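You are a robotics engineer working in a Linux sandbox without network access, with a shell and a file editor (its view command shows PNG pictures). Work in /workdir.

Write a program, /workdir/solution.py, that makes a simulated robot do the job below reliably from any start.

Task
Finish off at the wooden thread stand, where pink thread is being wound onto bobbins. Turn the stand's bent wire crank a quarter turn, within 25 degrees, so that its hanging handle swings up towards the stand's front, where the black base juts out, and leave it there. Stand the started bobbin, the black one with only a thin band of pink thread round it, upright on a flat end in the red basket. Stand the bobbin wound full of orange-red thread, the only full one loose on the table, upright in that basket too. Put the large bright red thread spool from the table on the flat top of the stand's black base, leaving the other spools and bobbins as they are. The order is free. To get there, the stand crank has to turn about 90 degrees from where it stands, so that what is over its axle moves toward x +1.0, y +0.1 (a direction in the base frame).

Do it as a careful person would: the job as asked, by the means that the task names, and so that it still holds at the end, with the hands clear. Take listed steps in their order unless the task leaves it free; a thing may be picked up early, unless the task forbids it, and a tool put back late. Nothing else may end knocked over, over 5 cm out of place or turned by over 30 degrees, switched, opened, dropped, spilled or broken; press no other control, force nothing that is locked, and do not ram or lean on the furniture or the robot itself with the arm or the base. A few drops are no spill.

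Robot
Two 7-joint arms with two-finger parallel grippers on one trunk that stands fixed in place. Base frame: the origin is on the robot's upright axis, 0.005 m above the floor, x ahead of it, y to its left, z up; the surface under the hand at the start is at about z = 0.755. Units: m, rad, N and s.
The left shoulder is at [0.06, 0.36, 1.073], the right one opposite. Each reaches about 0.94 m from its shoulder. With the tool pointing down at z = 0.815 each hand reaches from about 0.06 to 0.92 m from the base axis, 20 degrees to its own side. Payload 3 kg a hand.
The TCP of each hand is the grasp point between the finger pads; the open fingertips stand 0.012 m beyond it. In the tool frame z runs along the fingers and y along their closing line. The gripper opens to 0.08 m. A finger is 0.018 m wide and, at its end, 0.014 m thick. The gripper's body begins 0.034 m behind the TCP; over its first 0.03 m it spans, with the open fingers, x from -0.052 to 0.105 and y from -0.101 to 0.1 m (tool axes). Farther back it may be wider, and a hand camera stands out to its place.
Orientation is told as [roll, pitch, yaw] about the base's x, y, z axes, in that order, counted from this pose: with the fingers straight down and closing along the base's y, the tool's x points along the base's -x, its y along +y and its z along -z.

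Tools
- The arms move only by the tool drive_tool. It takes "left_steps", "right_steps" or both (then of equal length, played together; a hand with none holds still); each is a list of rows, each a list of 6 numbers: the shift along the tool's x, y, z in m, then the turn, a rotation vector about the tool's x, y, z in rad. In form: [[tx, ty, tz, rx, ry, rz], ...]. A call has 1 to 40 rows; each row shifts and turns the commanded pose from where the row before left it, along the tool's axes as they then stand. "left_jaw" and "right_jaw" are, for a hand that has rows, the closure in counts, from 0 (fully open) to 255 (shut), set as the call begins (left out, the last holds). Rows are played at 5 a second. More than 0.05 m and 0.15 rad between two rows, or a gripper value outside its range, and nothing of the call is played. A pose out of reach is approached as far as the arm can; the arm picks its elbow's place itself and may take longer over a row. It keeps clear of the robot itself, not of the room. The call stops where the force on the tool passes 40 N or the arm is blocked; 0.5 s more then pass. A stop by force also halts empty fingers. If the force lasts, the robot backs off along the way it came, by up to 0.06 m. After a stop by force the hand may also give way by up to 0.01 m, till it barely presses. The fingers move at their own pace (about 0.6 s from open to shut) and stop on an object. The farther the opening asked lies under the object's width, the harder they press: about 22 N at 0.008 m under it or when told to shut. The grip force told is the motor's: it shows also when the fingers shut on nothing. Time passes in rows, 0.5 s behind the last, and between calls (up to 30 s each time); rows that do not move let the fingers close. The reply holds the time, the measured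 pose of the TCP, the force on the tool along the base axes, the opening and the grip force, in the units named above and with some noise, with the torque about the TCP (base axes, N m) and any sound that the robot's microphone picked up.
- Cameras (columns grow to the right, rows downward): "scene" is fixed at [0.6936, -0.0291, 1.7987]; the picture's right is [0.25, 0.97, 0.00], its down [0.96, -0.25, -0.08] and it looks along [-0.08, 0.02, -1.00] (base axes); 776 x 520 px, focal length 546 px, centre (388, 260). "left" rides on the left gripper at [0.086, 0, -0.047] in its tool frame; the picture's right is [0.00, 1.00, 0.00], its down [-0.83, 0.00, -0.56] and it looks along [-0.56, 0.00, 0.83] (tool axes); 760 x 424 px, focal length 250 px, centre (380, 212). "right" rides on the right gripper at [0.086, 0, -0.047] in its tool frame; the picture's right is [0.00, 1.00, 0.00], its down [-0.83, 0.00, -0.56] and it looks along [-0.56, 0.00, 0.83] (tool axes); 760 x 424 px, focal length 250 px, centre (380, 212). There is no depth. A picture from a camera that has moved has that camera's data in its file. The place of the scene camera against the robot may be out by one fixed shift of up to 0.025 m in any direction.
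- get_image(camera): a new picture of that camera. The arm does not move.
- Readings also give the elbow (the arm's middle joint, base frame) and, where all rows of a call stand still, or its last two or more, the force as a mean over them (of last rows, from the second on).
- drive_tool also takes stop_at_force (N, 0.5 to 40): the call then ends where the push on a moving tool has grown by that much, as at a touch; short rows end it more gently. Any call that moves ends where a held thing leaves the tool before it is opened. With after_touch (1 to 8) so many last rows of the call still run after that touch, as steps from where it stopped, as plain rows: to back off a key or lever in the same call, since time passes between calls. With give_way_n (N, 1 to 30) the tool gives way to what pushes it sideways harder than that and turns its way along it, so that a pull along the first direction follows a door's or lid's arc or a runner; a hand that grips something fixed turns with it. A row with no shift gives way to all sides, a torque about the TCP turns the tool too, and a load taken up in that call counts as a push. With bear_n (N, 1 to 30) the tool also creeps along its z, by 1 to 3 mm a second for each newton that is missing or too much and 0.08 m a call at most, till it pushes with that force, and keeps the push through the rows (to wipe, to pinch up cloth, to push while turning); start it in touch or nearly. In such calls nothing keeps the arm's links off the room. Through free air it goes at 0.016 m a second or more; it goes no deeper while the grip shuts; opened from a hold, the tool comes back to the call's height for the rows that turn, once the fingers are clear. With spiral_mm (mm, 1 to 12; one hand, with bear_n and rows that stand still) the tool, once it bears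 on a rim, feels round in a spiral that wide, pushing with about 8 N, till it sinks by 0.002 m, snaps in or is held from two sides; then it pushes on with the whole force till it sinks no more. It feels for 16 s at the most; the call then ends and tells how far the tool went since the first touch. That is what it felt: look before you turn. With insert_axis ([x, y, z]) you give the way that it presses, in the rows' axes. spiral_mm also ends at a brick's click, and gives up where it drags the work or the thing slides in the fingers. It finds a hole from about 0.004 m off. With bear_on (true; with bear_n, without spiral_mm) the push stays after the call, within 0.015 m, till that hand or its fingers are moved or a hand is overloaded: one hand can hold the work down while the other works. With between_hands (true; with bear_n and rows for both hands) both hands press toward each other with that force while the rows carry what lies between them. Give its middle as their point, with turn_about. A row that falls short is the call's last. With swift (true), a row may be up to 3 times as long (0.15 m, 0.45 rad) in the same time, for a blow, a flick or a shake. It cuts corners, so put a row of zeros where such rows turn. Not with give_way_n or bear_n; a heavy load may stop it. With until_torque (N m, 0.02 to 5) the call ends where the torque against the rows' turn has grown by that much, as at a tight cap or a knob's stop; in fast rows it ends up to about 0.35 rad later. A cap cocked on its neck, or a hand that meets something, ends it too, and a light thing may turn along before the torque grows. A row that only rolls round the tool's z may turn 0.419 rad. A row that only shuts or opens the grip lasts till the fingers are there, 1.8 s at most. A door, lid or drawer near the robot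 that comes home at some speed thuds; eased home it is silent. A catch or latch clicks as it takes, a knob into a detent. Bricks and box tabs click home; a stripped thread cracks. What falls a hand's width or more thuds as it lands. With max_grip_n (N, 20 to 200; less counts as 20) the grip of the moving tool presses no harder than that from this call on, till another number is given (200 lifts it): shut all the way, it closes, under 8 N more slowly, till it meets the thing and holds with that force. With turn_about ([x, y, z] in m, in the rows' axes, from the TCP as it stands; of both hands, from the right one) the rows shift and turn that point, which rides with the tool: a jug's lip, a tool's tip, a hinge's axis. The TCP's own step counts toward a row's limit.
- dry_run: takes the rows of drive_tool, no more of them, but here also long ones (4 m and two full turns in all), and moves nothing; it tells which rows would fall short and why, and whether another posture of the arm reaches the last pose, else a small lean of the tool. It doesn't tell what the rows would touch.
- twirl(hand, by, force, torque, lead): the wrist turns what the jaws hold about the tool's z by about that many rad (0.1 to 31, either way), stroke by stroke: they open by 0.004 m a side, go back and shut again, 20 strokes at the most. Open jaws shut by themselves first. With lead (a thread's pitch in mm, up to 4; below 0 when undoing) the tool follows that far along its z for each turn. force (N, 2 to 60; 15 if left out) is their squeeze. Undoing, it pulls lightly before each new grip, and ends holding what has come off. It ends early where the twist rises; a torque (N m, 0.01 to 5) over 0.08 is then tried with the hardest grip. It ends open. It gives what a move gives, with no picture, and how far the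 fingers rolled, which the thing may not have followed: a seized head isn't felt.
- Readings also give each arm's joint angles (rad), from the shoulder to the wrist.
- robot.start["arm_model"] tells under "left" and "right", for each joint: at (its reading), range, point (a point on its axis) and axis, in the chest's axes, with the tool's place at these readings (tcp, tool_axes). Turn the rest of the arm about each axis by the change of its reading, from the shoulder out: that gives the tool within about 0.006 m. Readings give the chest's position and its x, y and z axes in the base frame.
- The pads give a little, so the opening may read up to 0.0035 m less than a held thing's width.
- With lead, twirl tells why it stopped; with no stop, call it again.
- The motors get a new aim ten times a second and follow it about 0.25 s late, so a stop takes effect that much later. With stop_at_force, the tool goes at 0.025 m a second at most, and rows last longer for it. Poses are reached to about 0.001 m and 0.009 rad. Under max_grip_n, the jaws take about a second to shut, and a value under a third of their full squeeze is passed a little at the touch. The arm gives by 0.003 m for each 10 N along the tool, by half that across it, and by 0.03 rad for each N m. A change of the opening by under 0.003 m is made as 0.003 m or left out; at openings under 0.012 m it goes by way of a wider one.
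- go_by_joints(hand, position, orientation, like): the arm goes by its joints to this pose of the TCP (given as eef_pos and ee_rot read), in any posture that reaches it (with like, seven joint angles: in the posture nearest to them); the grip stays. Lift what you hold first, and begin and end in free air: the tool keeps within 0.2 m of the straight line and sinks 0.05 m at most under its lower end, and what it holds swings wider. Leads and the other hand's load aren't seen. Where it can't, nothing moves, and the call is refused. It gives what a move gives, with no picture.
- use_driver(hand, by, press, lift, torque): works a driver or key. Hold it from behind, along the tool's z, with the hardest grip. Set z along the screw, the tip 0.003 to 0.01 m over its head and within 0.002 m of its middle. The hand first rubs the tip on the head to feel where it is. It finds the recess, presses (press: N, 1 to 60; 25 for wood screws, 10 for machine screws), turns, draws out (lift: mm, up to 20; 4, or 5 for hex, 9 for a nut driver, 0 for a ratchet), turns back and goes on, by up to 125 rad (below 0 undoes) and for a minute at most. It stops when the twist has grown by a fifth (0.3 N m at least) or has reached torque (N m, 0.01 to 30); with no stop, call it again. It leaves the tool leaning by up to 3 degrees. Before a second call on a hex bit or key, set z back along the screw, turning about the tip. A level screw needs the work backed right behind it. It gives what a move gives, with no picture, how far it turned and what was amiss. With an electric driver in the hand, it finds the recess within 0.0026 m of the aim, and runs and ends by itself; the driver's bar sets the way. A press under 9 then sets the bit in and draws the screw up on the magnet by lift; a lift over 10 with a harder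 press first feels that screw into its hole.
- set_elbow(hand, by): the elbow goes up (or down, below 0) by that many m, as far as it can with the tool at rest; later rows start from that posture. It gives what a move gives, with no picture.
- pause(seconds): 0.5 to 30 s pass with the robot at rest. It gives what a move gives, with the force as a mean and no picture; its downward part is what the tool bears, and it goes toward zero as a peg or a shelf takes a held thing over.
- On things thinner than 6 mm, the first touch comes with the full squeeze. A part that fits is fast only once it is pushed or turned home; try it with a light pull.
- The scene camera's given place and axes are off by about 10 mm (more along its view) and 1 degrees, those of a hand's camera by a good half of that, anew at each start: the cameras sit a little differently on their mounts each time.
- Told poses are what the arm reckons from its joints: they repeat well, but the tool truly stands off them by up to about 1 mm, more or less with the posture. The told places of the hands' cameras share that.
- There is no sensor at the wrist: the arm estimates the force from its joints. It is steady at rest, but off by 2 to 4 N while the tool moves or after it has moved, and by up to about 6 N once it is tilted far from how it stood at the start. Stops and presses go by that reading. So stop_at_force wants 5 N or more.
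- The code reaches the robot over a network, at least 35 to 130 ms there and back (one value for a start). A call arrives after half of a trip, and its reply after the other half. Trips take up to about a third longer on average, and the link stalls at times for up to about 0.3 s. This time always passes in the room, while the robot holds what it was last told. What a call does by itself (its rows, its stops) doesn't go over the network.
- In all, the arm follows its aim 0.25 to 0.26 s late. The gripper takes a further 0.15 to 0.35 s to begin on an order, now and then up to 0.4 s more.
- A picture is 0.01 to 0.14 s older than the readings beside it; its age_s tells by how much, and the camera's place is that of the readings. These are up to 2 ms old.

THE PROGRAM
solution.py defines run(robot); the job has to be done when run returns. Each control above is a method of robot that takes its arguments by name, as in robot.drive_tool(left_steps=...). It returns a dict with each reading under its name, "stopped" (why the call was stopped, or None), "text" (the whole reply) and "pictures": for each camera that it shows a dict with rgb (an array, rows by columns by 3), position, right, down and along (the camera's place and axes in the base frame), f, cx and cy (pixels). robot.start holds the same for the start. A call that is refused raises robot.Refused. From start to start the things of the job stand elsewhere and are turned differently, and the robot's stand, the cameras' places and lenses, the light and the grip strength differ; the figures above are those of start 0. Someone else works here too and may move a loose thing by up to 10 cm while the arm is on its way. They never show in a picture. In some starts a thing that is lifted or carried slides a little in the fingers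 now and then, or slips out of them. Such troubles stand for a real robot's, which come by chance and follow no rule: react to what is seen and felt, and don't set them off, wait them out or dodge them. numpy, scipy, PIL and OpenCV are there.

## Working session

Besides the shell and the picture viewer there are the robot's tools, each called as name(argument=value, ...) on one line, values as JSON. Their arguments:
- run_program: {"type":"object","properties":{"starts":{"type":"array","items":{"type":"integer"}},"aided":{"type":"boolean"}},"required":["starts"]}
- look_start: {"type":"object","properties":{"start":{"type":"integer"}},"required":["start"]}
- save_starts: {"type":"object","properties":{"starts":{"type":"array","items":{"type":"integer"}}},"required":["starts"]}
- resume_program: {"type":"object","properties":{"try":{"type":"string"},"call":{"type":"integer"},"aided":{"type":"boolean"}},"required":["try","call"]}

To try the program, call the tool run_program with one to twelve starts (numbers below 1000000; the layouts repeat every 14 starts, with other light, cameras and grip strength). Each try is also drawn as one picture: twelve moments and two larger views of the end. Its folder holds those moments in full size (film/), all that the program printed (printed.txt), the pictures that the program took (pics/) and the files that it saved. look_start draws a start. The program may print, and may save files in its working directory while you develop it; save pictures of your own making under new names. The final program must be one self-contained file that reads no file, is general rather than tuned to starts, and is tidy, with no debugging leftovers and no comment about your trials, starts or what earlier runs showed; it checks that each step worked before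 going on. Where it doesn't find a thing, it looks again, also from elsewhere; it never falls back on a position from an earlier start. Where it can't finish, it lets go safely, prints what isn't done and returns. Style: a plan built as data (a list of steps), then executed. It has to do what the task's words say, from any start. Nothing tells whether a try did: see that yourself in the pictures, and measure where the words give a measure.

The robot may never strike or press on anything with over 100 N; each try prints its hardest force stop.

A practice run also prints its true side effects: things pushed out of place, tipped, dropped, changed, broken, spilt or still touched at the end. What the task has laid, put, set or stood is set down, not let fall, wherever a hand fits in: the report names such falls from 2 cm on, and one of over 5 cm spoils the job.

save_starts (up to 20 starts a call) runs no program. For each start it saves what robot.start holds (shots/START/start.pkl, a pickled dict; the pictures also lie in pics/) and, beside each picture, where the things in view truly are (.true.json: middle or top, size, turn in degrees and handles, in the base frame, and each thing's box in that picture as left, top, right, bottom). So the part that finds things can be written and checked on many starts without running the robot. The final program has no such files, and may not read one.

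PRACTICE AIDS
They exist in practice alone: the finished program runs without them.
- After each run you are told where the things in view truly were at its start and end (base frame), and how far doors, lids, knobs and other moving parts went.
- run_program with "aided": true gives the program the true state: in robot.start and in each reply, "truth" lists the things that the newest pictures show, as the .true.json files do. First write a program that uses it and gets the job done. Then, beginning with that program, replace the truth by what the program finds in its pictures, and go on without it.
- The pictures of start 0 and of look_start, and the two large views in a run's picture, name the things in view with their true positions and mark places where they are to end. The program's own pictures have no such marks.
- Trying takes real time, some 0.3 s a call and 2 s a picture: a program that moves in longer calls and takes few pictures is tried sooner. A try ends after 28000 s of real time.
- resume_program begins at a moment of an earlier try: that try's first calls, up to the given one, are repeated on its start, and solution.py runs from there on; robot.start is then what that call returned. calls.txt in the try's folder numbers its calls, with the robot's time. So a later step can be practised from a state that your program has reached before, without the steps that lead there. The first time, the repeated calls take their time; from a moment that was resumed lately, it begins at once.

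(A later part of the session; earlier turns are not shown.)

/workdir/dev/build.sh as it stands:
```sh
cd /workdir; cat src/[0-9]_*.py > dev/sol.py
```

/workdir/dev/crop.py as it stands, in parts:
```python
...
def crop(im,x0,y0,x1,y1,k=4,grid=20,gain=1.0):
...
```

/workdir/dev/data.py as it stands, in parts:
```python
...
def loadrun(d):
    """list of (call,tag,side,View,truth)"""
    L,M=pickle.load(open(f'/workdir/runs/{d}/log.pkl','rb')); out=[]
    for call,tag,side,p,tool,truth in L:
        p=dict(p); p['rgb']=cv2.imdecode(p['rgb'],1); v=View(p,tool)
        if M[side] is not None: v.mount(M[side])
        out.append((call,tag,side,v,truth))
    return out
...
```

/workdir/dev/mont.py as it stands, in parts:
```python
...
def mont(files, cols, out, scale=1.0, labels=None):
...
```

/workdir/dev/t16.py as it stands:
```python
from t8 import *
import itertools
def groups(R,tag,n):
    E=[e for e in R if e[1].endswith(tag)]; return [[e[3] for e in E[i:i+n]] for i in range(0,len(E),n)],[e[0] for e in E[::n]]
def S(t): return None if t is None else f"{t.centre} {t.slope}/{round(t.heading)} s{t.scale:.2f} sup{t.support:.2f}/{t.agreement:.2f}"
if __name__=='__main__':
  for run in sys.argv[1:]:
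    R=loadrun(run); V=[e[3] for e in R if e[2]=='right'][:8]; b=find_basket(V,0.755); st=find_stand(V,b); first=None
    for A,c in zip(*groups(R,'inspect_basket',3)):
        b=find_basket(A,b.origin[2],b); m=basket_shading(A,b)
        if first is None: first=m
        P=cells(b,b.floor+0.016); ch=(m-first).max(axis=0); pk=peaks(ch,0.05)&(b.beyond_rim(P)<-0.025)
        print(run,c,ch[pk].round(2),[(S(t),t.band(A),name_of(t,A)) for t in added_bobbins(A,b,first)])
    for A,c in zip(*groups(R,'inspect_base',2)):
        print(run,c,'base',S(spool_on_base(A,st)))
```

run_program(starts=[25,22,14,21], aided=true)

```text
start 25: the program ran to its end; ended at 561 s after 348 calls; force stops 0; side effects: wound bobbin tipped; picture: runs/023_start25/film.png
truly, at the start (base frame, m): stand crank middle [0.888, 0.015, 0.962], turned to 0.0 degrees (shut 0.0, open 360.0); started bobbin middle [0.586, 0.079, 0.777], turned -27.0 degrees; red basket top [0.755, -0.16, 0.765], turned -93.0 degrees; wound bobbin middle [0.504, -0.088, 0.777], turned -92.0 degrees; large thread spool middle [0.471, 0.172, 0.782], turned -88.0 degrees; thread stand base top [0.81, 0.086, 0.84], turned -88.0 degrees; right lid clip middle [0.614, 0.419, 0.856], turned to 0.0 degrees (shut 0.0, open 95.0); clip lid middle [0.611, 0.485, 0.865], turned -88.0 degrees; front lid clip middle [0.516, 0.482, 0.856], turned to 0.0 degrees (shut 0.0, open 95.0); empty bobbin middle [0.639, 0.279, 0.777], turned -50.0 degrees; empty bobbin middle [0.661, 0.306, 0.777], turned -74.0 degrees; empty bobbin middle [0.651, 0.339, 0.777], turned -37.0 degrees; empty bobbin middle [0.673, 0.271, 0.777], turned -49.0 degrees; empty bobbin middle [0.681, 0.238, 0.777], turned -28.0 degrees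; empty bobbin middle [0.686, 0.334, 0.777], turned -63.0 degrees; empty bobbin middle [0.697, 0.301, 0.777], turned -29.0 degrees
truly, at the end (base frame, m): stand crank middle [0.878, 0.015, 0.98], turned to -88.5 degrees (shut 0.0, open 360.0); started bobbin middle [0.688, -0.161, 0.781], turned 16.0 degrees; red basket top [0.764, -0.17, 0.765], turned -90.0 degrees; wound bobbin middle [0.718, -0.191, 0.781], turned 159.0 degrees; large thread spool middle [0.793, 0.051, 0.86], turned -73.0 degrees; thread stand base top [0.81, 0.086, 0.84], turned -88.0 degrees; front lid clip middle [0.516, 0.482, 0.856], turned to 0.0 degrees (shut 0.0, open 95.0); clip lid middle [0.611, 0.485, 0.865], turned -88.0 degrees; left lid clip middle [0.609, 0.552, 0.856], turned to 0.0 degrees (shut 0.0, open 95.0); right lid clip middle [0.614, 0.419, 0.856], turned to 0.0 degrees (shut 0.0, open 95.0); back lid clip middle [0.706, 0.489, 0.856], turned to 0.0 degrees (shut 0.0, open 95.0); clear box middle [0.611, 0.485, 0.815], turned -88.0 degrees; yellow lure middle [0.796, 0.456, 0.898], turned -129.0 degrees; squat reel box lid middle [0.784, 0.605, 0.886], turned to -0.0 degrees (shut 0.0, open 120.0); treble hook middle [0.559, 0.446, 0.777], turned -172.0 degrees; medium silver lure middle [0.607, 0.487, 0.775], turned -73.0 degrees
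truly, parts that move: stand crank turns from 0 (shut) to 360 (open) degrees: 0 at the start, -88.5 to 0.2 on the way, -88.5 at the end; right lid clip turns from 0 (shut) to 95 (open) degrees: 0 at the start, 0 to 0 on the way, 0 at the end; front lid clip turns from 0 (shut) to 95 (open) degrees: 0 at the start, 0 to 0 on the way, 0 at the end; tall reel box lid turns from 0 (shut) to 120 (open) degrees: -0 at the start, -0 to -0 on the way, -0 at the end; supply spool turns from 0 (shut) to 360 (open) degrees: 0 at the start, 0 to 562 on the way, 562 at the end; squat reel box lid turns from 0 (shut) to 120 (open) degrees: -0 at the start, -0 to -0 on the way, -0 at the end; left lid clip turns from 0 (shut) to 95 (open) degrees: 0 at the start, 0 to 0 on the way, 0 at the end; back lid clip turns from 0 (shut) to 95 (open) degrees: 0 at the start, 0 to 0 on the way, 0 at the end
While trying to stand the wound bobbin in the basket: injected.
While trying to stand the started bobbin in the basket: injected.
While trying to put the large spool on the stand's base: injected.

start 22: the program ran to its end; ended at 517 s after 329 calls; force stops 0; side effects: started bobbin tipped; wound bobbin tipped; picture: runs/023_start22/film.png
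truly, at the start (base frame, m): stand crank middle [0.93, -0.073, 0.953], turned to 0.0 degrees (shut 0.0, open 360.0); started bobbin middle [0.657, 0.024, 0.767], turned -50.0 degrees; red basket top [0.773, -0.227, 0.756], turned -101.0 degrees; wound bobbin middle [0.516, -0.012, 0.767], turned 112.0 degrees; large thread spool middle [0.541, 0.142, 0.772], turned -96.0 degrees; thread stand base top [0.863, 0.008, 0.831], turned -96.0 degrees; filament tape roll middle [0.576, -0.488, 0.811], turned 112.0 degrees; right lid clip middle [0.718, 0.366, 0.847], turned to 0.0 degrees (shut 0.0, open 95.0); empty bobbin middle [0.722, 0.223, 0.767], turned -58.0 degrees; empty bobbin middle [0.758, 0.176, 0.767], turned -36.0 degrees; empty bobbin middle [0.755, 0.211, 0.767], turned -57.0 degrees; empty bobbin middle [0.748, 0.247, 0.767], turned -83.0 degrees; empty bobbin middle [0.796, 0.198, 0.767], turned -91.0 degrees; empty bobbin middle [0.743, 0.282, 0.767], turned -46.0 degrees; empty bobbin middle [0.783, 0.237, 0.767], turned -37.0 degrees; empty bobbin middle [0.777, 0.271, 0.767], turned -72.0 degrees
truly, at the end (base frame, m): stand crank middle [0.92, -0.073, 0.971], turned to -89.7 degrees (shut 0.0, open 360.0); started bobbin middle [0.708, -0.208, 0.771], turned -6.0 degrees; red basket top [0.773, -0.227, 0.756], turned -101.0 degrees; wound bobbin middle [0.726, -0.239, 0.771], turned -166.0 degrees; large thread spool middle [0.845, -0.022, 0.851], turned -80.0 degrees; thread stand base top [0.864, 0.007, 0.831], turned -96.0 degrees; front lid clip middle [0.63, 0.442, 0.847], turned to 0.0 degrees (shut 0.0, open 95.0); clip lid middle [0.725, 0.432, 0.856], turned -96.0 degrees; left lid clip middle [0.732, 0.498, 0.847], turned to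 0.0 degrees (shut 0.0, open 95.0); right lid clip middle [0.718, 0.366, 0.847], turned to 0.0 degrees (shut 0.0, open 95.0)
truly, parts that move: stand crank turns from 0 (shut) to 360 (open) degrees: 0 at the start, -89.7 to 0.2 on the way, -89.7 at the end; right lid clip turns from 0 (shut) to 95 (open) degrees: 0 at the start, 0 to 0 on the way, 0 at the end; supply spool turns from 0 (shut) to 360 (open) degrees: 0 at the start, 0 to 708.3 on the way, 708.3 at the end; front lid clip turns from 0 (shut) to 95 (open) degrees: 0 at the start, 0 to 0 on the way, 0 at the end; left lid clip turns from 0 (shut) to 95 (open) degrees: 0 at the start, 0 to 0 on the way, 0 at the end; back lid clip turns from 0 (shut) to 95 (open) degrees: 0 at the start, 0 to 0 on the way, 0 at the end
While trying to stand the wound bobbin in the basket: the wound bobbin is no longer where it was.
While trying to stand the wound bobbin in the basket: injected.
While trying to stand the started bobbin in the basket: injected.
While trying to put the large spool on the stand's base: injected.

start 14: the program ran to its end; ended at 628 s after 368 calls; force stops 0; side effects: wound bobbin tipped; picture: runs/023_start14/film.png
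truly, at the start (base frame, m): stand crank middle [0.925, 0.047, 0.955], turned to 0.0 degrees (shut 0.0, open 360.0); started bobbin middle [0.658, 0.054, 0.77], turned -121.0 degrees; red basket top [0.806, -0.138, 0.758], turned -88.0 degrees; wound bobbin middle [0.53, -0.102, 0.77], turned 166.0 degrees; large thread spool middle [0.498, 0.171, 0.774], turned -84.0 degrees; thread stand base top [0.842, 0.111, 0.833], turned -84.0 degrees; empty bobbin middle [0.657, 0.29, 0.77], turned -45.0 degrees; empty bobbin middle [0.702, 0.252, 0.77], turned -23.0 degrees; right lid clip middle [0.621, 0.428, 0.849], turned to 0.0 degrees (shut 0.0, open 95.0); empty bobbin middle [0.691, 0.285, 0.77], turned -45.0 degrees; empty bobbin middle [0.676, 0.319, 0.77], turned -70.0 degrees; empty bobbin middle [0.734, 0.282, 0.77], turned -79.0 degrees; empty bobbin middle [0.713, 0.317, 0.77], turned -24.0 degrees; supply spool middle [0.921, 0.115, 0.969], turned to 0.0 degrees (shut 0.0, open 360.0); empty bobbin middle [0.664, 0.352, 0.77], turned -33.0 degrees; empty bobbin middle [0.699, 0.348, 0.77], turned -59.0 degrees
truly, at the end (base frame, m): stand crank middle [0.915, 0.044, 0.972], turned to -89.0 degrees (shut 0.0, open 360.0); started bobbin middle [0.74, -0.131, 0.774], turned 145.0 degrees; red basket top [0.804, -0.143, 0.758], turned -87.0 degrees; wound bobbin middle [0.76, -0.168, 0.774], turned 166.0 degrees; large thread spool middle [0.828, 0.078, 0.853], turned -68.0 degrees; thread stand base top [0.842, 0.11, 0.833], turned -83.0 degrees; front lid clip middle [0.519, 0.483, 0.849], turned to 0.0 degrees (shut 0.0, open 95.0); clip lid middle [0.613, 0.494, 0.858], turned -84.0 degrees; left lid clip middle [0.606, 0.56, 0.849], turned to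 0.0 degrees (shut 0.0, open 95.0); right lid clip middle [0.621, 0.428, 0.849], turned to 0.0 degrees (shut 0.0, open 95.0); back lid clip middle [0.708, 0.505, 0.849], turned to 0.0 degrees (shut 0.0, open 95.0); clear box middle [0.613, 0.494, 0.807], turned -84.0 degrees; yellow lure middle [0.799, 0.479, 0.89], turned -124.0 degrees; squat reel box lid middle [0.776, 0.626, 0.879], turned to -0.0 degrees (shut 0.0, open 120.0)
truly, parts that move: stand crank turns from 0 (shut) to 360 (open) degrees: 0 at the start, -89.1 to 0.3 on the way, -89 at the end; right lid clip turns from 0 (shut) to 95 (open) degrees: 0 at the start, 0 to 0 on the way, 0 at the end; supply spool turns from 0 (shut) to 360 (open) degrees: 0 at the start, 0 to 972.8 on the way, 972.8 at the end; front lid clip turns from 0 (shut) to 95 (open) degrees: 0 at the start, 0 to 0 on the way, 0 at the end; left lid clip turns from 0 (shut) to 95 (open) degrees: 0 at the start, 0 to 0 on the way, 0 at the end; squat reel box lid turns from 0 (shut) to 120 (open) degrees: -0 at the start, -0 to -0 on the way, -0 at the end; back lid clip turns from 0 (shut) to 95 (open) degrees: 0 at the start, 0 to 0 on the way, 0 at the end
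While trying to stand the wound bobbin in the basket: injected.
While trying to stand the started bobbin in the basket: injected.
While trying to put the large spool on the stand's base: injected.

start 21: the program ran to its end; ended at 533 s after 339 calls; force stops 0; side effects: wound bobbin tipped; picture: runs/023_start21/film.png
truly, at the start (base frame, m): stand crank middle [0.933, -0.121, 0.96], turned to 0.0 degrees (shut 0.0, open 360.0); started bobbin middle [0.615, 0.009, 0.774], turned 115.0 degrees; red basket top [0.777, -0.277, 0.763], turned -100.0 degrees; wound bobbin middle [0.534, -0.173, 0.774], turned 17.0 degrees; large thread spool middle [0.542, 0.091, 0.779], turned -96.0 degrees; thread stand base top [0.865, -0.04, 0.838], turned -96.0 degrees; right lid clip middle [0.717, 0.316, 0.854], turned to 0.0 degrees (shut 0.0, open 95.0); empty bobbin middle [0.723, 0.174, 0.774], turned -58.0 degrees; empty bobbin middle [0.755, 0.162, 0.774], turned -57.0 degrees; empty bobbin middle [0.759, 0.127, 0.774], turned -36.0 degrees; empty bobbin middle [0.748, 0.198, 0.774], turned -82.0 degrees; empty bobbin middle [0.743, 0.232, 0.774], turned -45.0 degrees; front lid clip middle [0.629, 0.392, 0.854], turned to 0.0 degrees (shut 0.0, open 95.0); empty bobbin middle [0.784, 0.188, 0.774], turned -37.0 degrees; empty bobbin middle [0.777, 0.221, 0.774], turned -71.0 degrees; empty bobbin middle [0.797, 0.149, 0.774], turned -91.0 degrees
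truly, at the end (base frame, m): stand crank middle [0.923, -0.121, 0.978], turned to -89.3 degrees (shut 0.0, open 360.0); started bobbin middle [0.704, -0.256, 0.778], turned 92.0 degrees; red basket top [0.777, -0.277, 0.763], turned -100.0 degrees; wound bobbin middle [0.729, -0.286, 0.778], turned -83.0 degrees; large thread spool middle [0.845, -0.071, 0.858], turned -80.0 degrees; thread stand base top [0.866, -0.042, 0.838], turned -96.0 degrees; front lid clip middle [0.629, 0.392, 0.854], turned to 0.0 degrees (shut 0.0, open 95.0); left lid clip middle [0.73, 0.448, 0.854], turned to 0.0 degrees (shut 0.0, open 95.0); clip lid middle [0.724, 0.382, 0.863], turned -96.0 degrees
truly, parts that move: stand crank turns from 0 (shut) to 360 (open) degrees: 0 at the start, -89.3 to 0.2 on the way, -89.3 at the end; right lid clip turns from 0 (shut) to 95 (open) degrees: 0 at the start, 0 to 0 on the way, 0 at the end; front lid clip turns from 0 (shut) to 95 (open) degrees: 0 at the start, 0 to 0 on the way, 0 at the end; left lid clip turns from 0 (shut) to 95 (open) degrees: 0 at the start, 0 to 0 on the way, 0 at the end; back lid clip turns from 0 (shut) to 95 (open) degrees: 0 at the start, 0 to 0 on the way, 0 at the end; supply spool turns from 0 (shut) to 360 (open) degrees: 0 at the start, 0 to 464.3 on the way, 464.3 at the end
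While trying to stand the wound bobbin in the basket: the wound bobbin is no longer where it was.
While trying to stand the wound bobbin in the basket: injected.
While trying to stand the started bobbin in the basket: injected.
While trying to put the large spool on the stand's base: injected.
```

```bash
cd /workdir/dev; cat > t40.py <<'E'
from t34 import *
def inhand(name):
  out=[]
  for run in sorted(os.path.basename(d) for d in glob.glob('/workdir/runs/0[12][0-9]_*')):
    try: R=loadrun(run)
    except Exception as ex: continue
    for e in R:
        v=e[3]
        if v.tool[2]<0.035:
            T=[t for t in (e[4] or []) if t['name']==name and np.linalg.norm(np.array(t['centre'])-v.tool[0])<0.02]
            if T: out.append((run,e[0],v,T[0]))
  return out
if __name__=='__main__':
  D={n:inhand(n) for n in('wound bobbin','started bobbin')}; pickle.dump(D,open('inhand.pkl','wb'))
  for n in D: print([(r[2:3]+r[9:],T.get('tilt'),T['yaw']) for r,c,v,T in D[n]])
  ims=[]
  for n in D:
    for want in (['017_start14','017_start21','017_start22','018_start25','019_start17'],['023_start14','023_start21','023_start22','023_start25','019_start22']):
      for w in want:
        x=[d for d in D[n] if d[0]==w]
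        ims.append(crop(x[0][2],np.array(x[0][3]['centre']),0.018,256,0.6)[20:200] if x else np.zeros((180,256,3),np.uint8))
  mont(ims,5,'o.png')
E
python t40.py
```

```text
[('22', 180, 49.0), ('42', 0, 28.0), ('52', 0, -3.0), ('52', 180, 52.0), ('62', 0, -59.0), ('62', 180, -132.0), ('63', 0, -83.0), ('63', 1, -75.0), ('714', 0, -149.0), ('715', 0, 69.0), ('718', 1, 75.0), ('719', 1, 8.0), ('720', 0, -179.0), ('721', 0, 93.0), ('722', 0, 143.0), ('816', 0, -70.0), ('817', 1, 50.0), ('823', 0, -2.0), ('824', 0, -139.0), ('825', 1, -52.0), ('826', 0, 71.0), ('827', 0, 125.0), ('917', 0, 48.0), ('922', 179, -99.0), ('926', 0, 71.0), ('314', 180, 165.0), ('321', 180, -83.0), ('322', 180, -166.0), ('325', 179, 156.0)]
[('22', 0, -37.0), ('52', 0, -10.0), ('62', 0, 4.0), ('62', 0, -65.0), ('63', 0, -166.0), ('63', 179, 43.0), ('714', 0, 131.0), ('715', 0, -55.0), ('718', 0, -175.0), ('719', 0, 15.0), ('720', 2, -59.0), ('721', 0, 63.0), ('722', 1, -89.0), ('816', 0, 5.0), ('817', 0, -167.0), ('823', 0, 177.0), ('824', 0, 75.0), ('825', 0, -58.0), ('827', 0, 81.0), ('917', 0, -73.0), ('926', 0, 104.0), ('314', 1, 145.0), ('321', 0, 92.0), ('322', 180, -6.0), ('325', 0, 16.0)]
```

View /workdir/dev/o.png

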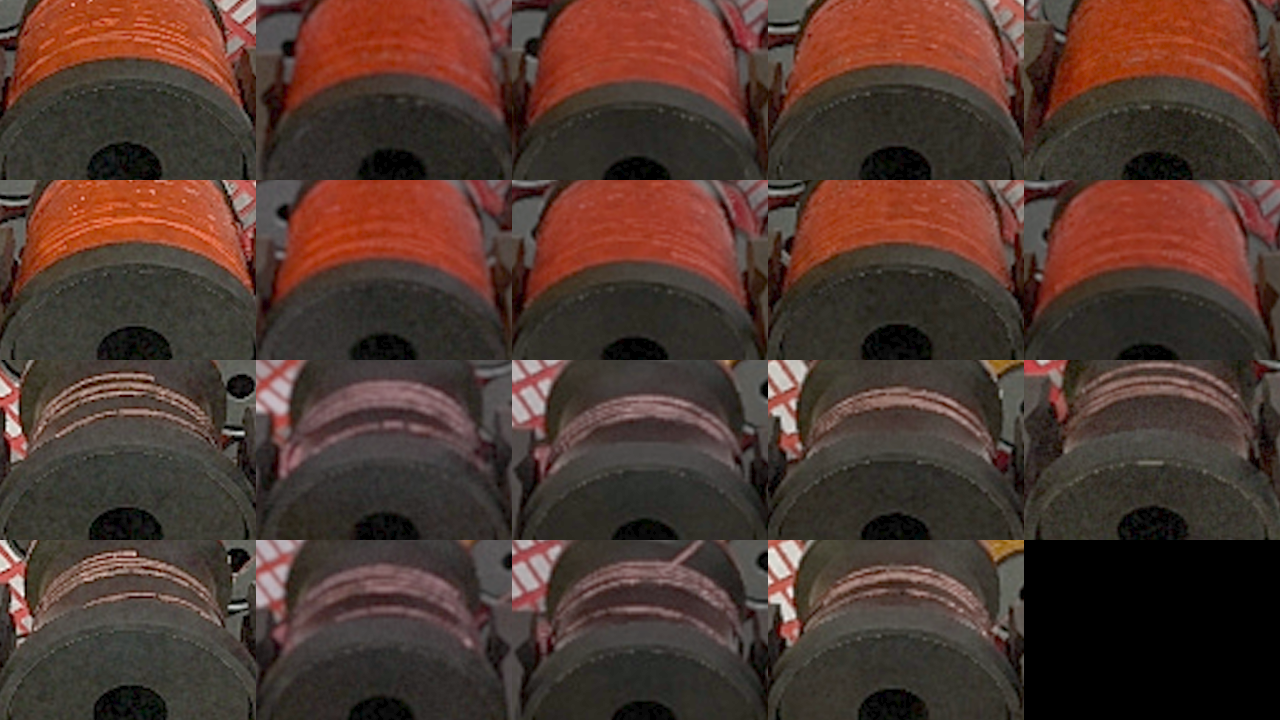

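```bash
cd /workdir && sh dev/build.sh && wc -l src/*.py dev/sol.py && cat src/1_base.py src/2_view.py src/3_fit.py
```

```text
    86 src/1_base.py
   156 src/2_view.py
    76 src/3_fit.py
   173 src/4_scene.py
   152 src/5_things.py
   119 src/6_room.py
   181 src/7_arm.py
   571 src/8_job.py
  1514 dev/sol.py
  3028 total
"""Finish off at the thread stand: two bobbins into the basket, the spool onto the base, the crank up.

Everything is measured with the hand cameras, whose mounts are calibrated from the first pictures.
Lengths are in metres and angles in degrees. An attitude is (roll, pitch, yaw) of the tool; a positive
pitch raises the hand's camera, a negative one points the fingers forward.
"""
import contextlib
import itertools
from dataclasses import dataclass, replace
from functools import cached_property

import cv2
import numpy as np
from scipy import ndimage
from scipy.optimize import least_squares
from scipy.spatial.transform import Rotation

UP = np.array([0.0, 0.0, 1.0])
TOOL_DOWN = np.diag([-1.0, 1.0, -1.0])
CAMERA_IN_TOOL = np.array([0.086, 0.0, -0.047])
FINGERTIP = 0.012
FULL_OPENING = 0.08
GRIP_FORCE = 22


class Trouble(Exception):
    """A step went wrong in a way that is worth another look and another try."""


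class Slip(Trouble):
    """A held thing has left the fingers."""


# ---------------------------------------------------------------- geometry

def yawed(angle):
    c, s = np.cos(np.radians(angle)), np.sin(np.radians(angle))
    return np.array([[c, -s, 0.0], [s, c, 0.0], [0.0, 0.0, 1.0]])


def tool_axes(attitude):
    return Rotation.from_euler("xyz", attitude, degrees=True).as_matrix() @ TOOL_DOWN


def wrapped(angle, period=360.0):
    return (angle + period / 2) % period - period / 2


def unit(vectors):
    return vectors / np.maximum(np.linalg.norm(vectors, axis=-1, keepdims=True), 1e-12)


def grid(*axes):
    """All combinations of the given coordinates, one point per row."""
    return np.stack(np.meshgrid(*axes, indexing="ij"), axis=-1).reshape(-1, len(axes)).astype(float)


def line(start, end, count):
    return np.linspace(np.asarray(start, float), np.asarray(end, float), count)


def box_distance(points, low, high):
    """Signed distance to a box, negative inside."""
    beyond = np.maximum(np.asarray(low) - points, points - np.asarray(high))
    return np.linalg.norm(np.maximum(beyond, 0), axis=-1) + np.minimum(beyond.max(axis=-1), 0)


def disc(radius):
    size = 2 * int(round(radius)) + 1
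    return cv2.getStructuringElement(cv2.MORPH_ELLIPSE, (size, size))


def sample(image, pixels, outside=0.0):
    """Interpolated values of a one-channel image at (column, row) positions."""
    return ndimage.map_coordinates(image, [pixels[..., 1], pixels[..., 0]], order=1, cval=outside,
                                   output=np.float32)


def blobs(mask, least_area):
    """The connected parts of a mask as arrays of (column, row), the largest first."""
    count, labels, stats, _ = cv2.connectedComponentsWithStats(mask.astype(np.uint8))
    order = sorted(range(1, count), key=lambda k: -stats[k, cv2.CC_STAT_AREA])
    return [np.argwhere(labels == k)[:, ::-1].astype(float) for k in order
            if stats[k, cv2.CC_STAT_AREA] >= least_area]


# ---------------------------------------------------------------- pictures

class View:
    """A picture with its camera. For a hand's camera, tool is (position, axes, opening)."""

    def __init__(self, picture, tool=None):
        self.rgb, self.tool = picture["rgb"], tool
        self.focal, self.centre = picture["f"], np.array([picture["cx"], picture["cy"]]) - 0.5
        self.told_position = np.array(picture["position"], float)
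        told_axes = np.column_stack([picture["right"], picture["down"], picture["along"]])
        self.told_axes = Rotation.from_matrix(told_axes).as_matrix()
        self.mount(np.zeros(6))

    def mount(self, error):
        """Correct the camera by its mounting error: a turn and a shift in its own axes."""
        self.axes = self.told_axes @ Rotation.from_rotvec(error[:3]).as_matrix()
        self.position = self.told_position + self.told_axes @ error[3:]
        self.__dict__.pop("clear", None)

    def rays(self, pixels):
        flat = (np.asarray(pixels, float) - self.centre) / self.focal
        return unit(np.concatenate([flat, np.ones_like(flat[..., :1])], axis=-1) @ self.axes.T)

    def depth(self, points):
        return (points - self.position) @ self.axes[:, 2]

    def project(self, points):
        local = (points - self.position) @ self.axes
        return local[..., :2] / np.maximum(local[..., 2:], 1e-3) * self.focal + self.centre

    def on_level(self, pixels, z):
        rays = self.rays(pixels)
        return self.position + rays * (z - self.position[2]) / np.minimum(rays[..., 2:], -1e-3)

    def sees(self, points):
        return sample(self.clear, self.project(points)) > 0.99

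    def bulk_at(self, points):
        return sample(self.bulk, self.project(points)) * self.depth(points) / self.focal

    @cached_property
    def clear(self):
        """1 where the hand's own fingers are not in the way."""
        mask = np.ones(self.rgb.shape[:2], np.uint8)
        if self.tool is not None:
            position, axes, opening = self.tool
            for side, section in itertools.product((-1, 1), FINGER_SECTIONS):
                corners = (section + [0, opening / 2, 0]) * [1, side, 1] @ axes.T + position
                cv2.fillConvexPoly(mask, cv2.convexHull(self.project(corners).astype(np.int32)), 0)
        return cv2.erode(mask, disc(5))

    @cached_property
    def colour(self):
        """The picture scaled so that the pale table or wall is white, at 1."""
        smooth = cv2.GaussianBlur(self.rgb.astype(np.float32), (0, 0), 0.7)
        some = smooth[::4, ::4].reshape(-1, 3)
        some = some[some.min(axis=1) > 0.62 * some.max(axis=1)]
        pale = some[some.sum(axis=1) >= np.percentile(some.sum(axis=1), 70)]
        return smooth / np.maximum(np.median(pale, axis=0), 1)

    @cached_property
    def brightness(self):
        return self.colour.mean(axis=2)

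    @cached_property
    def paleness(self):
        """High on the table, low on black things and on red ones."""
        return self.colour[..., 1]

    @cached_property
    def darkness(self):
        """High on black things, low on the table and on red things."""
        return 1 - self.colour[..., 0]

    @cached_property
    def red_excess(self):
        """High on red things, low on grey, brown and yellow ones."""
        red, green, blue = np.moveaxis(self.colour, 2, 0)
        return red - np.maximum(green, blue) - np.maximum(green - blue, 0)

    @cached_property
    def redness(self):
        """The red excess whatever the shade."""
        return self.red_excess / (self.colour[..., 0] + 0.08)

    @cached_property
    def tint(self):
        """How far from grey a pixel is."""
        return np.ptp(self.colour, axis=2) / (self.colour.max(axis=2) + 0.08)

    @cached_property
    def bulk(self):
        """How many pixels deep each one lies within something that is not the bare table."""
        ground = cv2.dilate(cv2.blur(self.brightness, (5, 5)), np.ones((61, 61), np.uint8))
        rims = self.brightness < 0.68 * cv2.dilate(self.brightness, disc(3))
        solid = (self.brightness < np.clip(0.45 * ground, 0.25, 0.45)) | (self.tint > 0.4) | (self.redness > 0.12) | rims
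        solid = cv2.morphologyEx(solid.astype(np.uint8), cv2.MORPH_CLOSE, disc(2))
        _, gaps, stats, _ = cv2.connectedComponentsWithStats(1 - solid, connectivity=4)
        solid = cv2.morphologyEx(solid | (stats[gaps, cv2.CC_STAT_AREA] < 1500), cv2.MORPH_OPEN, disc(2))
        return cv2.distanceTransform(solid, cv2.DIST_L2, 5)

    @cached_property
    def wiry(self):
        """How much each pixel looks like a thin dark line on a pale ground."""
        shade = self.colour.max(axis=2)
        ground = cv2.morphologyEx(shade, cv2.MORPH_CLOSE, disc(7))
        contrast = np.minimum((ground - shade) / (ground + 0.1), 0.45) / 0.45
        return cv2.GaussianBlur(contrast * self.clear, (0, 0), 1.8)


FINGER_SECTIONS = [
    grid((-0.010, 0.010), (-0.001, 0.016), (0.012, -0.006)),
    np.vstack([grid((-0.010, 0.010), (0.004, 0.016), (-0.004,)), grid((-0.012, 0.012), (0.012, 0.027), (-0.024,))]),
    grid((-0.012, 0.012), (0.0, 0.027), (-0.024, -0.04)),
]


def epipolar_misses(first, second, pixels_a, pixels_b):
    """By how many pixels the rays of matched points miss each other."""
    rays_a, rays_b = first.rays(pixels_a), second.rays(pixels_b)
    across_a = np.cross(second.position - first.position, rays_a)
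    across_b = np.cross(second.position - first.position, rays_b)
    size = np.sqrt((across_a ** 2).sum(axis=1) + (across_b ** 2).sum(axis=1))
    return (across_a * rays_b).sum(axis=1) / size * first.focal


def calibrate(views):
    """The mounting error of a hand's camera that makes the rays of matched features meet."""
    sift, features, pairs = cv2.SIFT_create(2500, contrastThreshold=0.02, enable_precise_upscale=True), [], []
    for view in views:
        grey = (np.sqrt(np.clip(view.rgb.mean(axis=2) / np.percentile(view.rgb, 98), 0, 1)) * 255).astype(np.uint8)
        points, codes = sift.detectAndCompute(grey, cv2.erode(view.clear, disc(12)))
        features.append((np.array([point.pt for point in points]), np.sqrt(codes / codes.sum(axis=1)[:, None])))
    for (a, (pixels_a, codes_a)), (b, (pixels_b, codes_b)) in itertools.combinations(zip(views, features), 2):
        if np.linalg.norm(a.position - b.position) < 0.03:
            continue
        matches = np.array([(best.queryIdx, best.trainIdx)
                            for best, second in cv2.BFMatcher().knnMatch(codes_a, codes_b, k=2)
                            if best.distance < 0.75 * second.distance], int).reshape(-1, 2)
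        matched_a, matched_b = pixels_a[matches[:, 0]], pixels_b[matches[:, 1]]
        near = np.abs(epipolar_misses(a, b, matched_a, matched_b)) < 12
        pairs.append((a, b, matched_a[near], matched_b[near]))

    def misses(error):
        for view in views:
            view.mount(error)
        return np.concatenate([epipolar_misses(*pair) for pair in pairs] + [error / 0.03])

    error = np.zeros(6)
    for tolerance in (3.0, 1.0, 0.4):
        error = least_squares(misses, error, loss="cauchy", f_scale=tolerance, x_scale=0.01).x
    if np.count_nonzero(np.abs(misses(error)) < 1) < 120:
        raise Trouble("too few features to calibrate the camera")
    return error


# ---------------------------------------------------------------- fitting shapes to pictures

PROBE_STEP = 0.25
CLEAR_EDGE = 0.05


def hull_segments(pixels):
    corners = cv2.convexHull(pixels.astype(np.float32), returnPoints=False)[:, 0]
    return np.column_stack([corners, np.roll(corners, -1)])


def falling_edge(feature):
    """Scores places along outward lines by how steeply the named image feature falls there."""
    return lambda view, pixels: -np.gradient(sample(getattr(view, feature), pixels), axis=1) / PROBE_STEP


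def dark_line(view, pixels):
    return sample(view.wiry, pixels) * CLEAR_EDGE / 0.6


def match_edges(view, points, segments_of, score, reach):
    """For marks spread along a model's drawing: their recipe, their normal, the nearest edge and its strength."""
    pixels = view.project(points)
    segments = segments_of(pixels)
    spans = pixels[segments[:, 1]] - pixels[segments[:, 0]]
    lengths = np.linalg.norm(spans, axis=1) + 1e-9
    places = np.linspace(0, lengths.sum(), int(np.clip(lengths.sum() / 3, 12, 160)), endpoint=False)
    which = np.searchsorted(np.cumsum(lengths), places, side="right")
    share = 1 - (np.cumsum(lengths)[which] - places) / lengths[which]
    corners = np.eye(len(points))
    recipe = corners[segments[which, 0]] * (1 - share[:, None]) + corners[segments[which, 1]] * share[:, None]
    marks = recipe @ points
    seen = view.sees(marks) & (view.depth(marks) > 0.04)
    recipe, marks, normals = recipe[seen], marks[seen], unit(spans[which][seen])[:, ::-1] * [1, -1]
    width = np.clip(reach * view.focal / max(view.depth(points).mean(), 0.04), 2.0, 30.0)
    offsets = np.arange(-width, width + PROBE_STEP / 2, PROBE_STEP)
    probes = view.project(marks)[:, None] + offsets[:, None] * normals[:, None]
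    scores = score(view, probes) * (sample(view.clear, probes) > 0.99)
    best = np.argmax(scores * np.exp(-0.7 * (offsets / width) ** 2), axis=1)
    rows = np.arange(len(best))
    return recipe, normals, probes[rows, best], np.clip(scores[rows, best] / CLEAR_EDGE, 0, 1)


def fit_shape(views, shape, segments_of, score, start, spread, reaches):
    """Adjust a shape's parameters till its drawing lies on the pictures' edges.

    Returns the parameters and, for each view, the share of the drawing that the picture bears out.
    """
    start, spread = np.array(start, float), np.array(spread, float)
    parameters = start

    def gaps(values, matches):
        points = shape(values)
        return [((view.project(recipe @ points) - found) * normals).sum(axis=1)
                for view, (recipe, normals, found, _) in zip(views, matches)]

    def misses(values, matches, softness):
        gap = np.concatenate(gaps(values, matches))
        strength = np.concatenate([match[3] for match in matches])
        return np.concatenate([strength * gap / np.hypot(1, gap / softness), (values - start) / spread])

    for reach in reaches:
        matches = [match_edges(view, shape(parameters), segments_of, score, reach) for view in views]
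        parameters = least_squares(misses, parameters, x_scale=spread, max_nfev=12,
                                   args=(matches, max(reach * 300, 0.7))).x
    support = [np.sum(match[3] * (np.abs(gap) < 1.2)) / len(gap) if len(gap) >= 10 else np.nan
               for gap, match in zip(gaps(parameters, matches), matches)]
    return parameters, np.array(support)


def typical(support, share=0.5):
    """The mean support in the better share of the views that show the shape at all."""
    shown = np.sort(support[~np.isnan(support)])
    return shown[int(len(shown) * (1 - share)):].mean() if len(shown) else 0.0
```

```bash
cd /workdir && cat src/4_scene.py src/5_things.py
```

```text
# ---------------------------------------------------------------- the basket

@dataclass
class Frame:
    """Level axes whose x points away from the robot."""
    origin: np.ndarray
    yaw: float

    def world(self, local):
        return self.origin + np.asarray(local, float) @ yawed(self.yaw).T

    def local(self, points):
        return (points - self.origin) @ yawed(self.yaw)


def rounded_rectangle(half_length, half_width, radius, z):
    angles = np.radians(np.repeat([0, 90, 180, 270], 5) + np.tile(np.linspace(0, 90, 5), 4))
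    signs = np.repeat([[1, 1], [-1, 1], [-1, -1], [1, -1]], 5, axis=0)
    flat = signs * [half_length - radius, half_width - radius] + radius * np.column_stack([np.cos(angles), np.sin(angles)])
    return np.column_stack([flat, np.full(len(flat), z)])


@dataclass
class Basket(Frame):
    """The origin is on the table under the basket's middle; the shape is given at scale 1."""
    scale: float

    OUTLINE = np.vstack([rounded_rectangle(0.158, 0.128, 0.025, 0.080),
                         rounded_rectangle(0.158, 0.128, 0.025, 0.069),
                         rounded_rectangle(0.133, 0.103, 0.015, 0.0)])
    # Corners of the part where its bobbins stand two high.
    STACK = ((0.03, 0.03, 0.0), (0.14, 0.11, 0.066))

    @property
    def floor(self):
        return self.origin[2] + 0.004

    def beyond_rim(self, points):
        """Level distance outside the rim's outer edge, negative within it."""
        corner = np.array([0.133, 0.103]) * self.scale
        return box_distance(self.local(points)[..., :2], -corner, corner) - 0.025 * self.scale

    def hides(self, place, eye):
        """Whether it stands between an eye and a small thing outside it."""
        climb = (self.origin[2] + 0.08 * self.scale - place[2]) / (eye[2] - place[2])
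        return self.beyond_rim(place + climb * (eye - place)) < 0.012

    def distance(self, points):
        local, outside = self.local(points) / self.scale, self.beyond_rim(points)
        wall = np.interp(local[..., 2], (0, 0.08), (0.028, 0.013)) * self.scale
        top = np.where(np.abs(local[..., 1]) < 0.06, 0.088, 0.080)
        sides = np.maximum(np.maximum(outside, -outside - wall), (local[..., 2] - top) * self.scale)
        return np.minimum(sides, box_distance(local, *self.STACK))

    def refitted(self, views, reaches, firmness=1.0):
        """The best fit near this one and its support. Firmness holds on to the known size and height."""
        def shape(values):
            return Frame(values[:3], values[3]).world(self.OUTLINE * values[4])

        values, support = fit_shape(views, shape, hull_segments, falling_edge("red_excess"),
                                    [*self.origin, self.yaw, self.scale],
                                    [0.02, 0.02, 0.01 / firmness, 10, 0.03 / firmness], reaches)
        return Basket(values[:3], values[3], values[4]), typical(support)


def find_basket(views, table, known=None):
    """Starts from where it was and from each view's largest red patch; keeps the fit that is borne out best."""
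    guesses = [replace(known, origin=known.world(shift)) for shift in grid((0, -0.05, 0.05), (0, -0.05, 0.05), [0])
               ] if known else []
    for view in views:
        patches = blobs(cv2.morphologyEx((view.redness > 0.45).astype(np.uint8), cv2.MORPH_CLOSE, disc(3)), 3000)
        if patches:
            spots = view.on_level(cv2.convexHull(patches[0].astype(np.float32))[:, 0], table + 0.075)
            middle, sides, angle = cv2.minAreaRect(spots[:, :2].astype(np.float32))
            if 0.2 < min(sides) and max(sides) < 0.4:
                yaw = wrapped(angle + 90 * (sides[1] > sides[0]), 180)
                guesses.append(Basket(np.array([*middle, table]), yaw, known.scale if known else 0.96))
    fits = [guess.refitted(views, (0.03, 0.015, 0.006, 0.003), firmness=50 if known else 1) for guess in guesses]
    basket, support = max(fits, key=lambda fit: fit[1], default=(None, 0))
    if support < 0.7:
        raise Trouble("the basket is not in sight")
    return basket


# ---------------------------------------------------------------- the stand

@dataclass
class Stand(Frame):
    """The origin is the middle of the axle. The swing is the crank's angle from hanging, towards the front."""
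    swing: float

    AXLE_HEIGHT = 0.214
    BASE_TOP = -0.136
    FLAT_TOP = ((-0.125, -0.088), (0.0, 0.085))
    ELBOW = np.array([0.0, -0.193, 0.0])
    # Corners of the wire as (distance from the axle, place along it), and the stretches between them that show.
    WIRE = np.array([(0, 0.080), (0, 0.050), (0, -0.055), (0, -0.085), (0, -0.125), (0, -0.186), (0.007, -0.193),
                     (0.078, -0.193), (0.085, -0.186), (0.085, -0.169), (0.082, -0.164), (0.068, -0.154)])
    STRETCHES = np.array([(0, 1), (2, 3), (4, 5), (6, 7), (8, 9), (10, 11)])

    # Corners of the base, the spools piled at its back, both posts, the axle and the wall behind.
    SOLIDS = [((-0.13, -0.088, -0.3), (0.06, 0.088, BASE_TOP)), ((-0.01, -0.088, -0.3), (0.06, 0.088, -0.06)),
              ((-0.018, -0.113, -0.3), (0.018, -0.092, 0.014)), ((-0.018, 0.09, -0.3), (0.018, 0.11, 0.031)),
              ((-0.012, -0.196, -0.012), (0.012, 0.11, 0.012)), ((0.06, -1, -1), (1, 1, 1))]

    @property
    def base_top(self):
        return self.origin[2] + self.BASE_TOP

    def distance(self, points):
        crank = self.local(self.wire()[6:])
        solids = self.SOLIDS + [(crank.min(axis=0) - 0.003, crank.max(axis=0) + 0.003)]
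        local = self.local(points)
        return np.min([box_distance(local, *corners) for corners in solids], axis=0)

    def on_crank(self, radius, along=ELBOW[1], swing=None):
        angle = np.radians(self.swing if swing is None else swing)
        return self.world(np.stack(np.broadcast_arrays(-radius * np.sin(angle), along, -radius * np.cos(angle)), axis=-1))

    def wire(self):
        return self.on_crank(*self.WIRE.T)

    @classmethod
    def from_elbow(cls, elbow, yaw, swing):
        return cls(elbow - yawed(yaw) @ cls.ELBOW, yaw, swing)

    def swung(self, views, least, most):
        """The same stand with the swing at which the views show the crank's arm best, and how well they do."""
        swings = np.arange(least, most, 2.0)[:, None]
        arm = self.on_crank(np.linspace(0.02, 0.08, 7), swing=swings)
        handle = self.on_crank(0.085, np.array([-0.18, -0.17]), swings)
        merits = agreed(views, "wiry", np.concatenate([arm, handle], axis=1)).mean(axis=1)
        return replace(self, swing=swings[merits.argmax(), 0]), merits.max()

    def refitted(self, views, reaches, firmness=1.0):
        def placed(values):
            return Stand.from_elbow(values[:3], *values[3:])

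        values, support = fit_shape(views, lambda values: placed(values).wire(), lambda _: self.STRETCHES, dark_line,
                                    [*self.world(self.ELBOW), self.yaw, self.swing],
                                    [*np.array([0.01, 0.01, 0.01, 5]) / firmness, 20], reaches)
        return placed(values), typical(support)


def agreed(views, feature, points):
    """The mean of an image feature over the views of each point; less where fewer than three show it."""
    seen = np.array([view.sees(points) for view in views])
    values = np.array([sample(getattr(view, feature), view.project(points)) for view in views])
    return (values * seen).sum(axis=0) / np.maximum(seen.sum(axis=0), min(3, len(views)))


def find_stand(views, basket):
    """Looks around the basket for the crank's bent wire, with the pink supply spool on its axle."""
    elbows = basket.world(grid(np.arange(-0.1, 0.35, 0.003), np.arange(-0.3, 0.4, 0.003),
                               Stand.AXLE_HEIGHT + np.array([-0.006, -0.003, 0, 0.003, 0.006])))
    elbows = elbows[np.argsort(-agreed(views, "wiry", elbows))[:3000]]
    yaws = np.arange(-24, 25, 1.5)
    bare, wound = np.array([0.01, 0.025, 0.04, 0.055, 0.115, 0.13]), np.array([0.17, 0.19, 0.21])
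    axles = np.array([agreed(views, "wiry", elbows[:, None] + bare[:, None] * yawed(yaw)[:, 1]).mean(axis=1)
                      + agreed(views, "redness", elbows[:, None] + wound[:, None] * yawed(yaw)[:, 1]).min(axis=1)
                      for yaw in yaws])
    guesses = []
    for k in np.argsort(-axles.max(axis=0))[:150]:
        stand, merit = Stand.from_elbow(elbows[k], yaws[axles[:, k].argmax()], 0).swung(views, -45, 60)
        guesses.append((axles[:, k].max() + merit, stand))
    guesses.sort(key=lambda guess: -guess[0])
    stand, support = max((guess.refitted(views, (0.008, 0.004, 0.002)) for _, guess in guesses[:3]),
                         key=lambda fit: fit[1])
    if support < 0.6:
        raise Trouble("the crank is not in sight")
    return stand


# ---------------------------------------------------------------- the loose things

WOUND_BOBBIN, STARTED_BOBBIN, LARGE_SPOOL = "wound bobbin", "started bobbin", "large spool"


@dataclass(frozen=True)
class Form:
    """A body of revolution, as (place along the axis, radius) for one half, and the slopes at which it can rest."""
    profile: tuple
    slopes: tuple
    feature: str
    waisted: bool


STANDING, LEANING, LYING = 90, 61, 0
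BOBBIN = Form(((0.0148, 0.0165), (0.0125, 0.0165)), (STANDING, LYING), "darkness", True)
SPOOL = Form(((0.029, 0.005), (0.0255, 0.0155), (0.021, 0.0196)), (LYING, STANDING, LEANING), "red_excess", False)
RING = np.exp(2j * np.pi * np.arange(32) / 32)


@dataclass
class Thing:
    """A bobbin or spool, whose axis rises at the slope in the direction of the heading."""
    form: Form
    centre: np.ndarray
    slope: float
    heading: float
    scale: float = 0.95
    support: float = 0.0
    agreement: float = 0.0

    @property
    def radius(self):
        return self.scale * max(radius for _, radius in self.form.profile)

    @property
    def length(self):
        return self.scale * 2 * self.form.profile[0][0]

    @property
    def height(self):
        return np.ptp(self.outline()[:, 2])

    @property
    def ground(self):
        return self.centre[2] - self.height / 2

    @cached_property
    def axes(self):
        """Two directions across it and the one along it."""
        c, s = np.cos(np.radians(self.slope)), np.sin(np.radians(self.slope))
        return yawed(self.heading) @ np.array([[0.0, -s, c], [1.0, 0.0, 0.0], [0.0, c, s]])

    @property
    def axis(self):
        return self.axes[:, 2]

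    def ring(self, along, radius):
        local = np.column_stack([RING.real * radius, RING.imag * radius, np.full(len(RING), along)])
        return self.centre + self.scale * local @ self.axes.T

    def outline(self):
        return np.vstack([self.ring(end * along, radius) for end in (1, -1) for along, radius in self.form.profile])

    def segments(self, pixels):
        segments = hull_segments(pixels)
        ends = segments // (len(pixels) // 2)
        return segments[ends[:, 0] == ends[:, 1]] if self.form.waisted else segments

    def refitted(self, views, ground, reaches=(0.008, 0.004, 0.002), rise=0.001):
        """The best fit near this one of a thing that rests at about the height ground."""
        def placed(values):
            heading = 0.0 if self.slope == STANDING else values[3]
            thing = Thing(self.form, values[:3].copy(), self.slope, heading, values[4])
            thing.centre[2] += thing.height / 2
            return thing

        values, support = fit_shape(views, lambda values: placed(values).outline(), self.segments,
                                    falling_edge(self.form.feature),
                                    [*self.centre[:2], ground, self.heading, self.scale],
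                                    [0.02, 0.02, rise, 45, 0.04], reaches)
        support = support * (0.86 < values[4] < 1.08)
        return replace(placed(values), support=typical(support), agreement=typical(support, share=1.0))

    def band(self, views):
        """The redness of the reddest ring around a bobbin's waist, None if the flanges hide it in every view."""
        waist, seen = np.array([self.ring(along, 0.012) for along in np.linspace(-0.006, 0.004, 6)]), []
        local = (waist - self.centre) @ self.axes
        for view in views:
            to_eye = unit(view.position - waist) @ self.axes
            climb = (self.length / 2 - local[..., 2] * np.sign(to_eye[..., 2])) / (np.abs(to_eye[..., 2]) + 1e-3)
            past_flange = np.linalg.norm((local + climb[..., None] * to_eye)[..., :2], axis=-1) > self.radius + 0.002
            facing = (unit(local[..., :2]) * unit(to_eye[..., :2])).sum(axis=-1) > 0.6
            shown = past_flange & facing & view.sees(waist)
            if shown[3].sum() >= 4:
                redness = sample(view.redness, view.project(waist))
                seen.append(max(ring[part].mean() for ring, part in zip(redness, shown) if part.sum() >= 4))
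        return np.median(seen) if seen else None


def peaks(values, least):
    return (values == ndimage.maximum_filter(values, 9)) & (values > least)


def lumps(views, table, low, high):
    """Places between two corners on the table where most views agree on something of a bobbin's bulk."""
    xs, ys = np.arange(low[0], high[0], 0.003), np.arange(low[1], high[1], 0.003)
    points = grid(xs, ys, [table + 0.016])
    bulks = np.sort([np.where(view.sees(points), view.bulk_at(points), np.inf) for view in views], axis=0)
    bulk = bulks[(np.isfinite(bulks).sum(axis=0) * 0.4).astype(int), np.arange(len(points))]
    bulk = ndimage.gaussian_filter(np.where(np.isfinite(bulk), bulk, 0).reshape(len(xs), len(ys)), 1.0)
    return points[(peaks(bulk, 0.007) & (bulk < 0.027)).ravel()]


def best_of(fits):
    return max(fits, key=lambda thing: thing.support + thing.agreement)


def recognise(views, place, ground, forms=None):
    """The bobbin or spool, in any of its resting poses, that explains a lump best."""
    views = sorted((view for view in views if view.sees(place[None])[0]),
                   key=lambda view: np.linalg.norm(view.position - place))[:4]
    around = place + grid([-0.005, 0, 0.005], [-0.005, 0, 0.005], [ground + 0.026 - place[2]])
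    red = np.mean([sample(view.redness, view.project(around)) > 0.4 for view in views])
    fits = []
    for form in forms or ((SPOOL, BOBBIN) if red > 0.5 else (BOBBIN,)):
        for slope in form.slopes:
            for heading in range(0, {STANDING: 1, LYING: 180, LEANING: 360}[slope], 45):
                fits.append(Thing(form, place, slope, heading).refitted(views, ground))
                if fits[-1].agreement > 0.85:
                    return fits[-1]
    return best_of(fits)


def recognise_around(views, place, ground, form, spacing):
    """The same from several starting points, for use among other things' edges."""
    shifts = spacing * grid((0, -1, 1), (0, -1, 1), [0])
    return best_of(recognise(views, place + shift, ground, [form]) for shift in shifts)


def name_of(thing, views):
    """Which of the job's things this is, if any. Bobbins differ in the colour of their waist."""
    if thing.support < 0.75:
        return None
    if thing.form is SPOOL:
        return LARGE_SPOOL
    band = thing.band(views)
    if band is None or band < 0.09:
        return None
    return WOUND_BOBBIN if band > 0.39 else STARTED_BOBBIN
```

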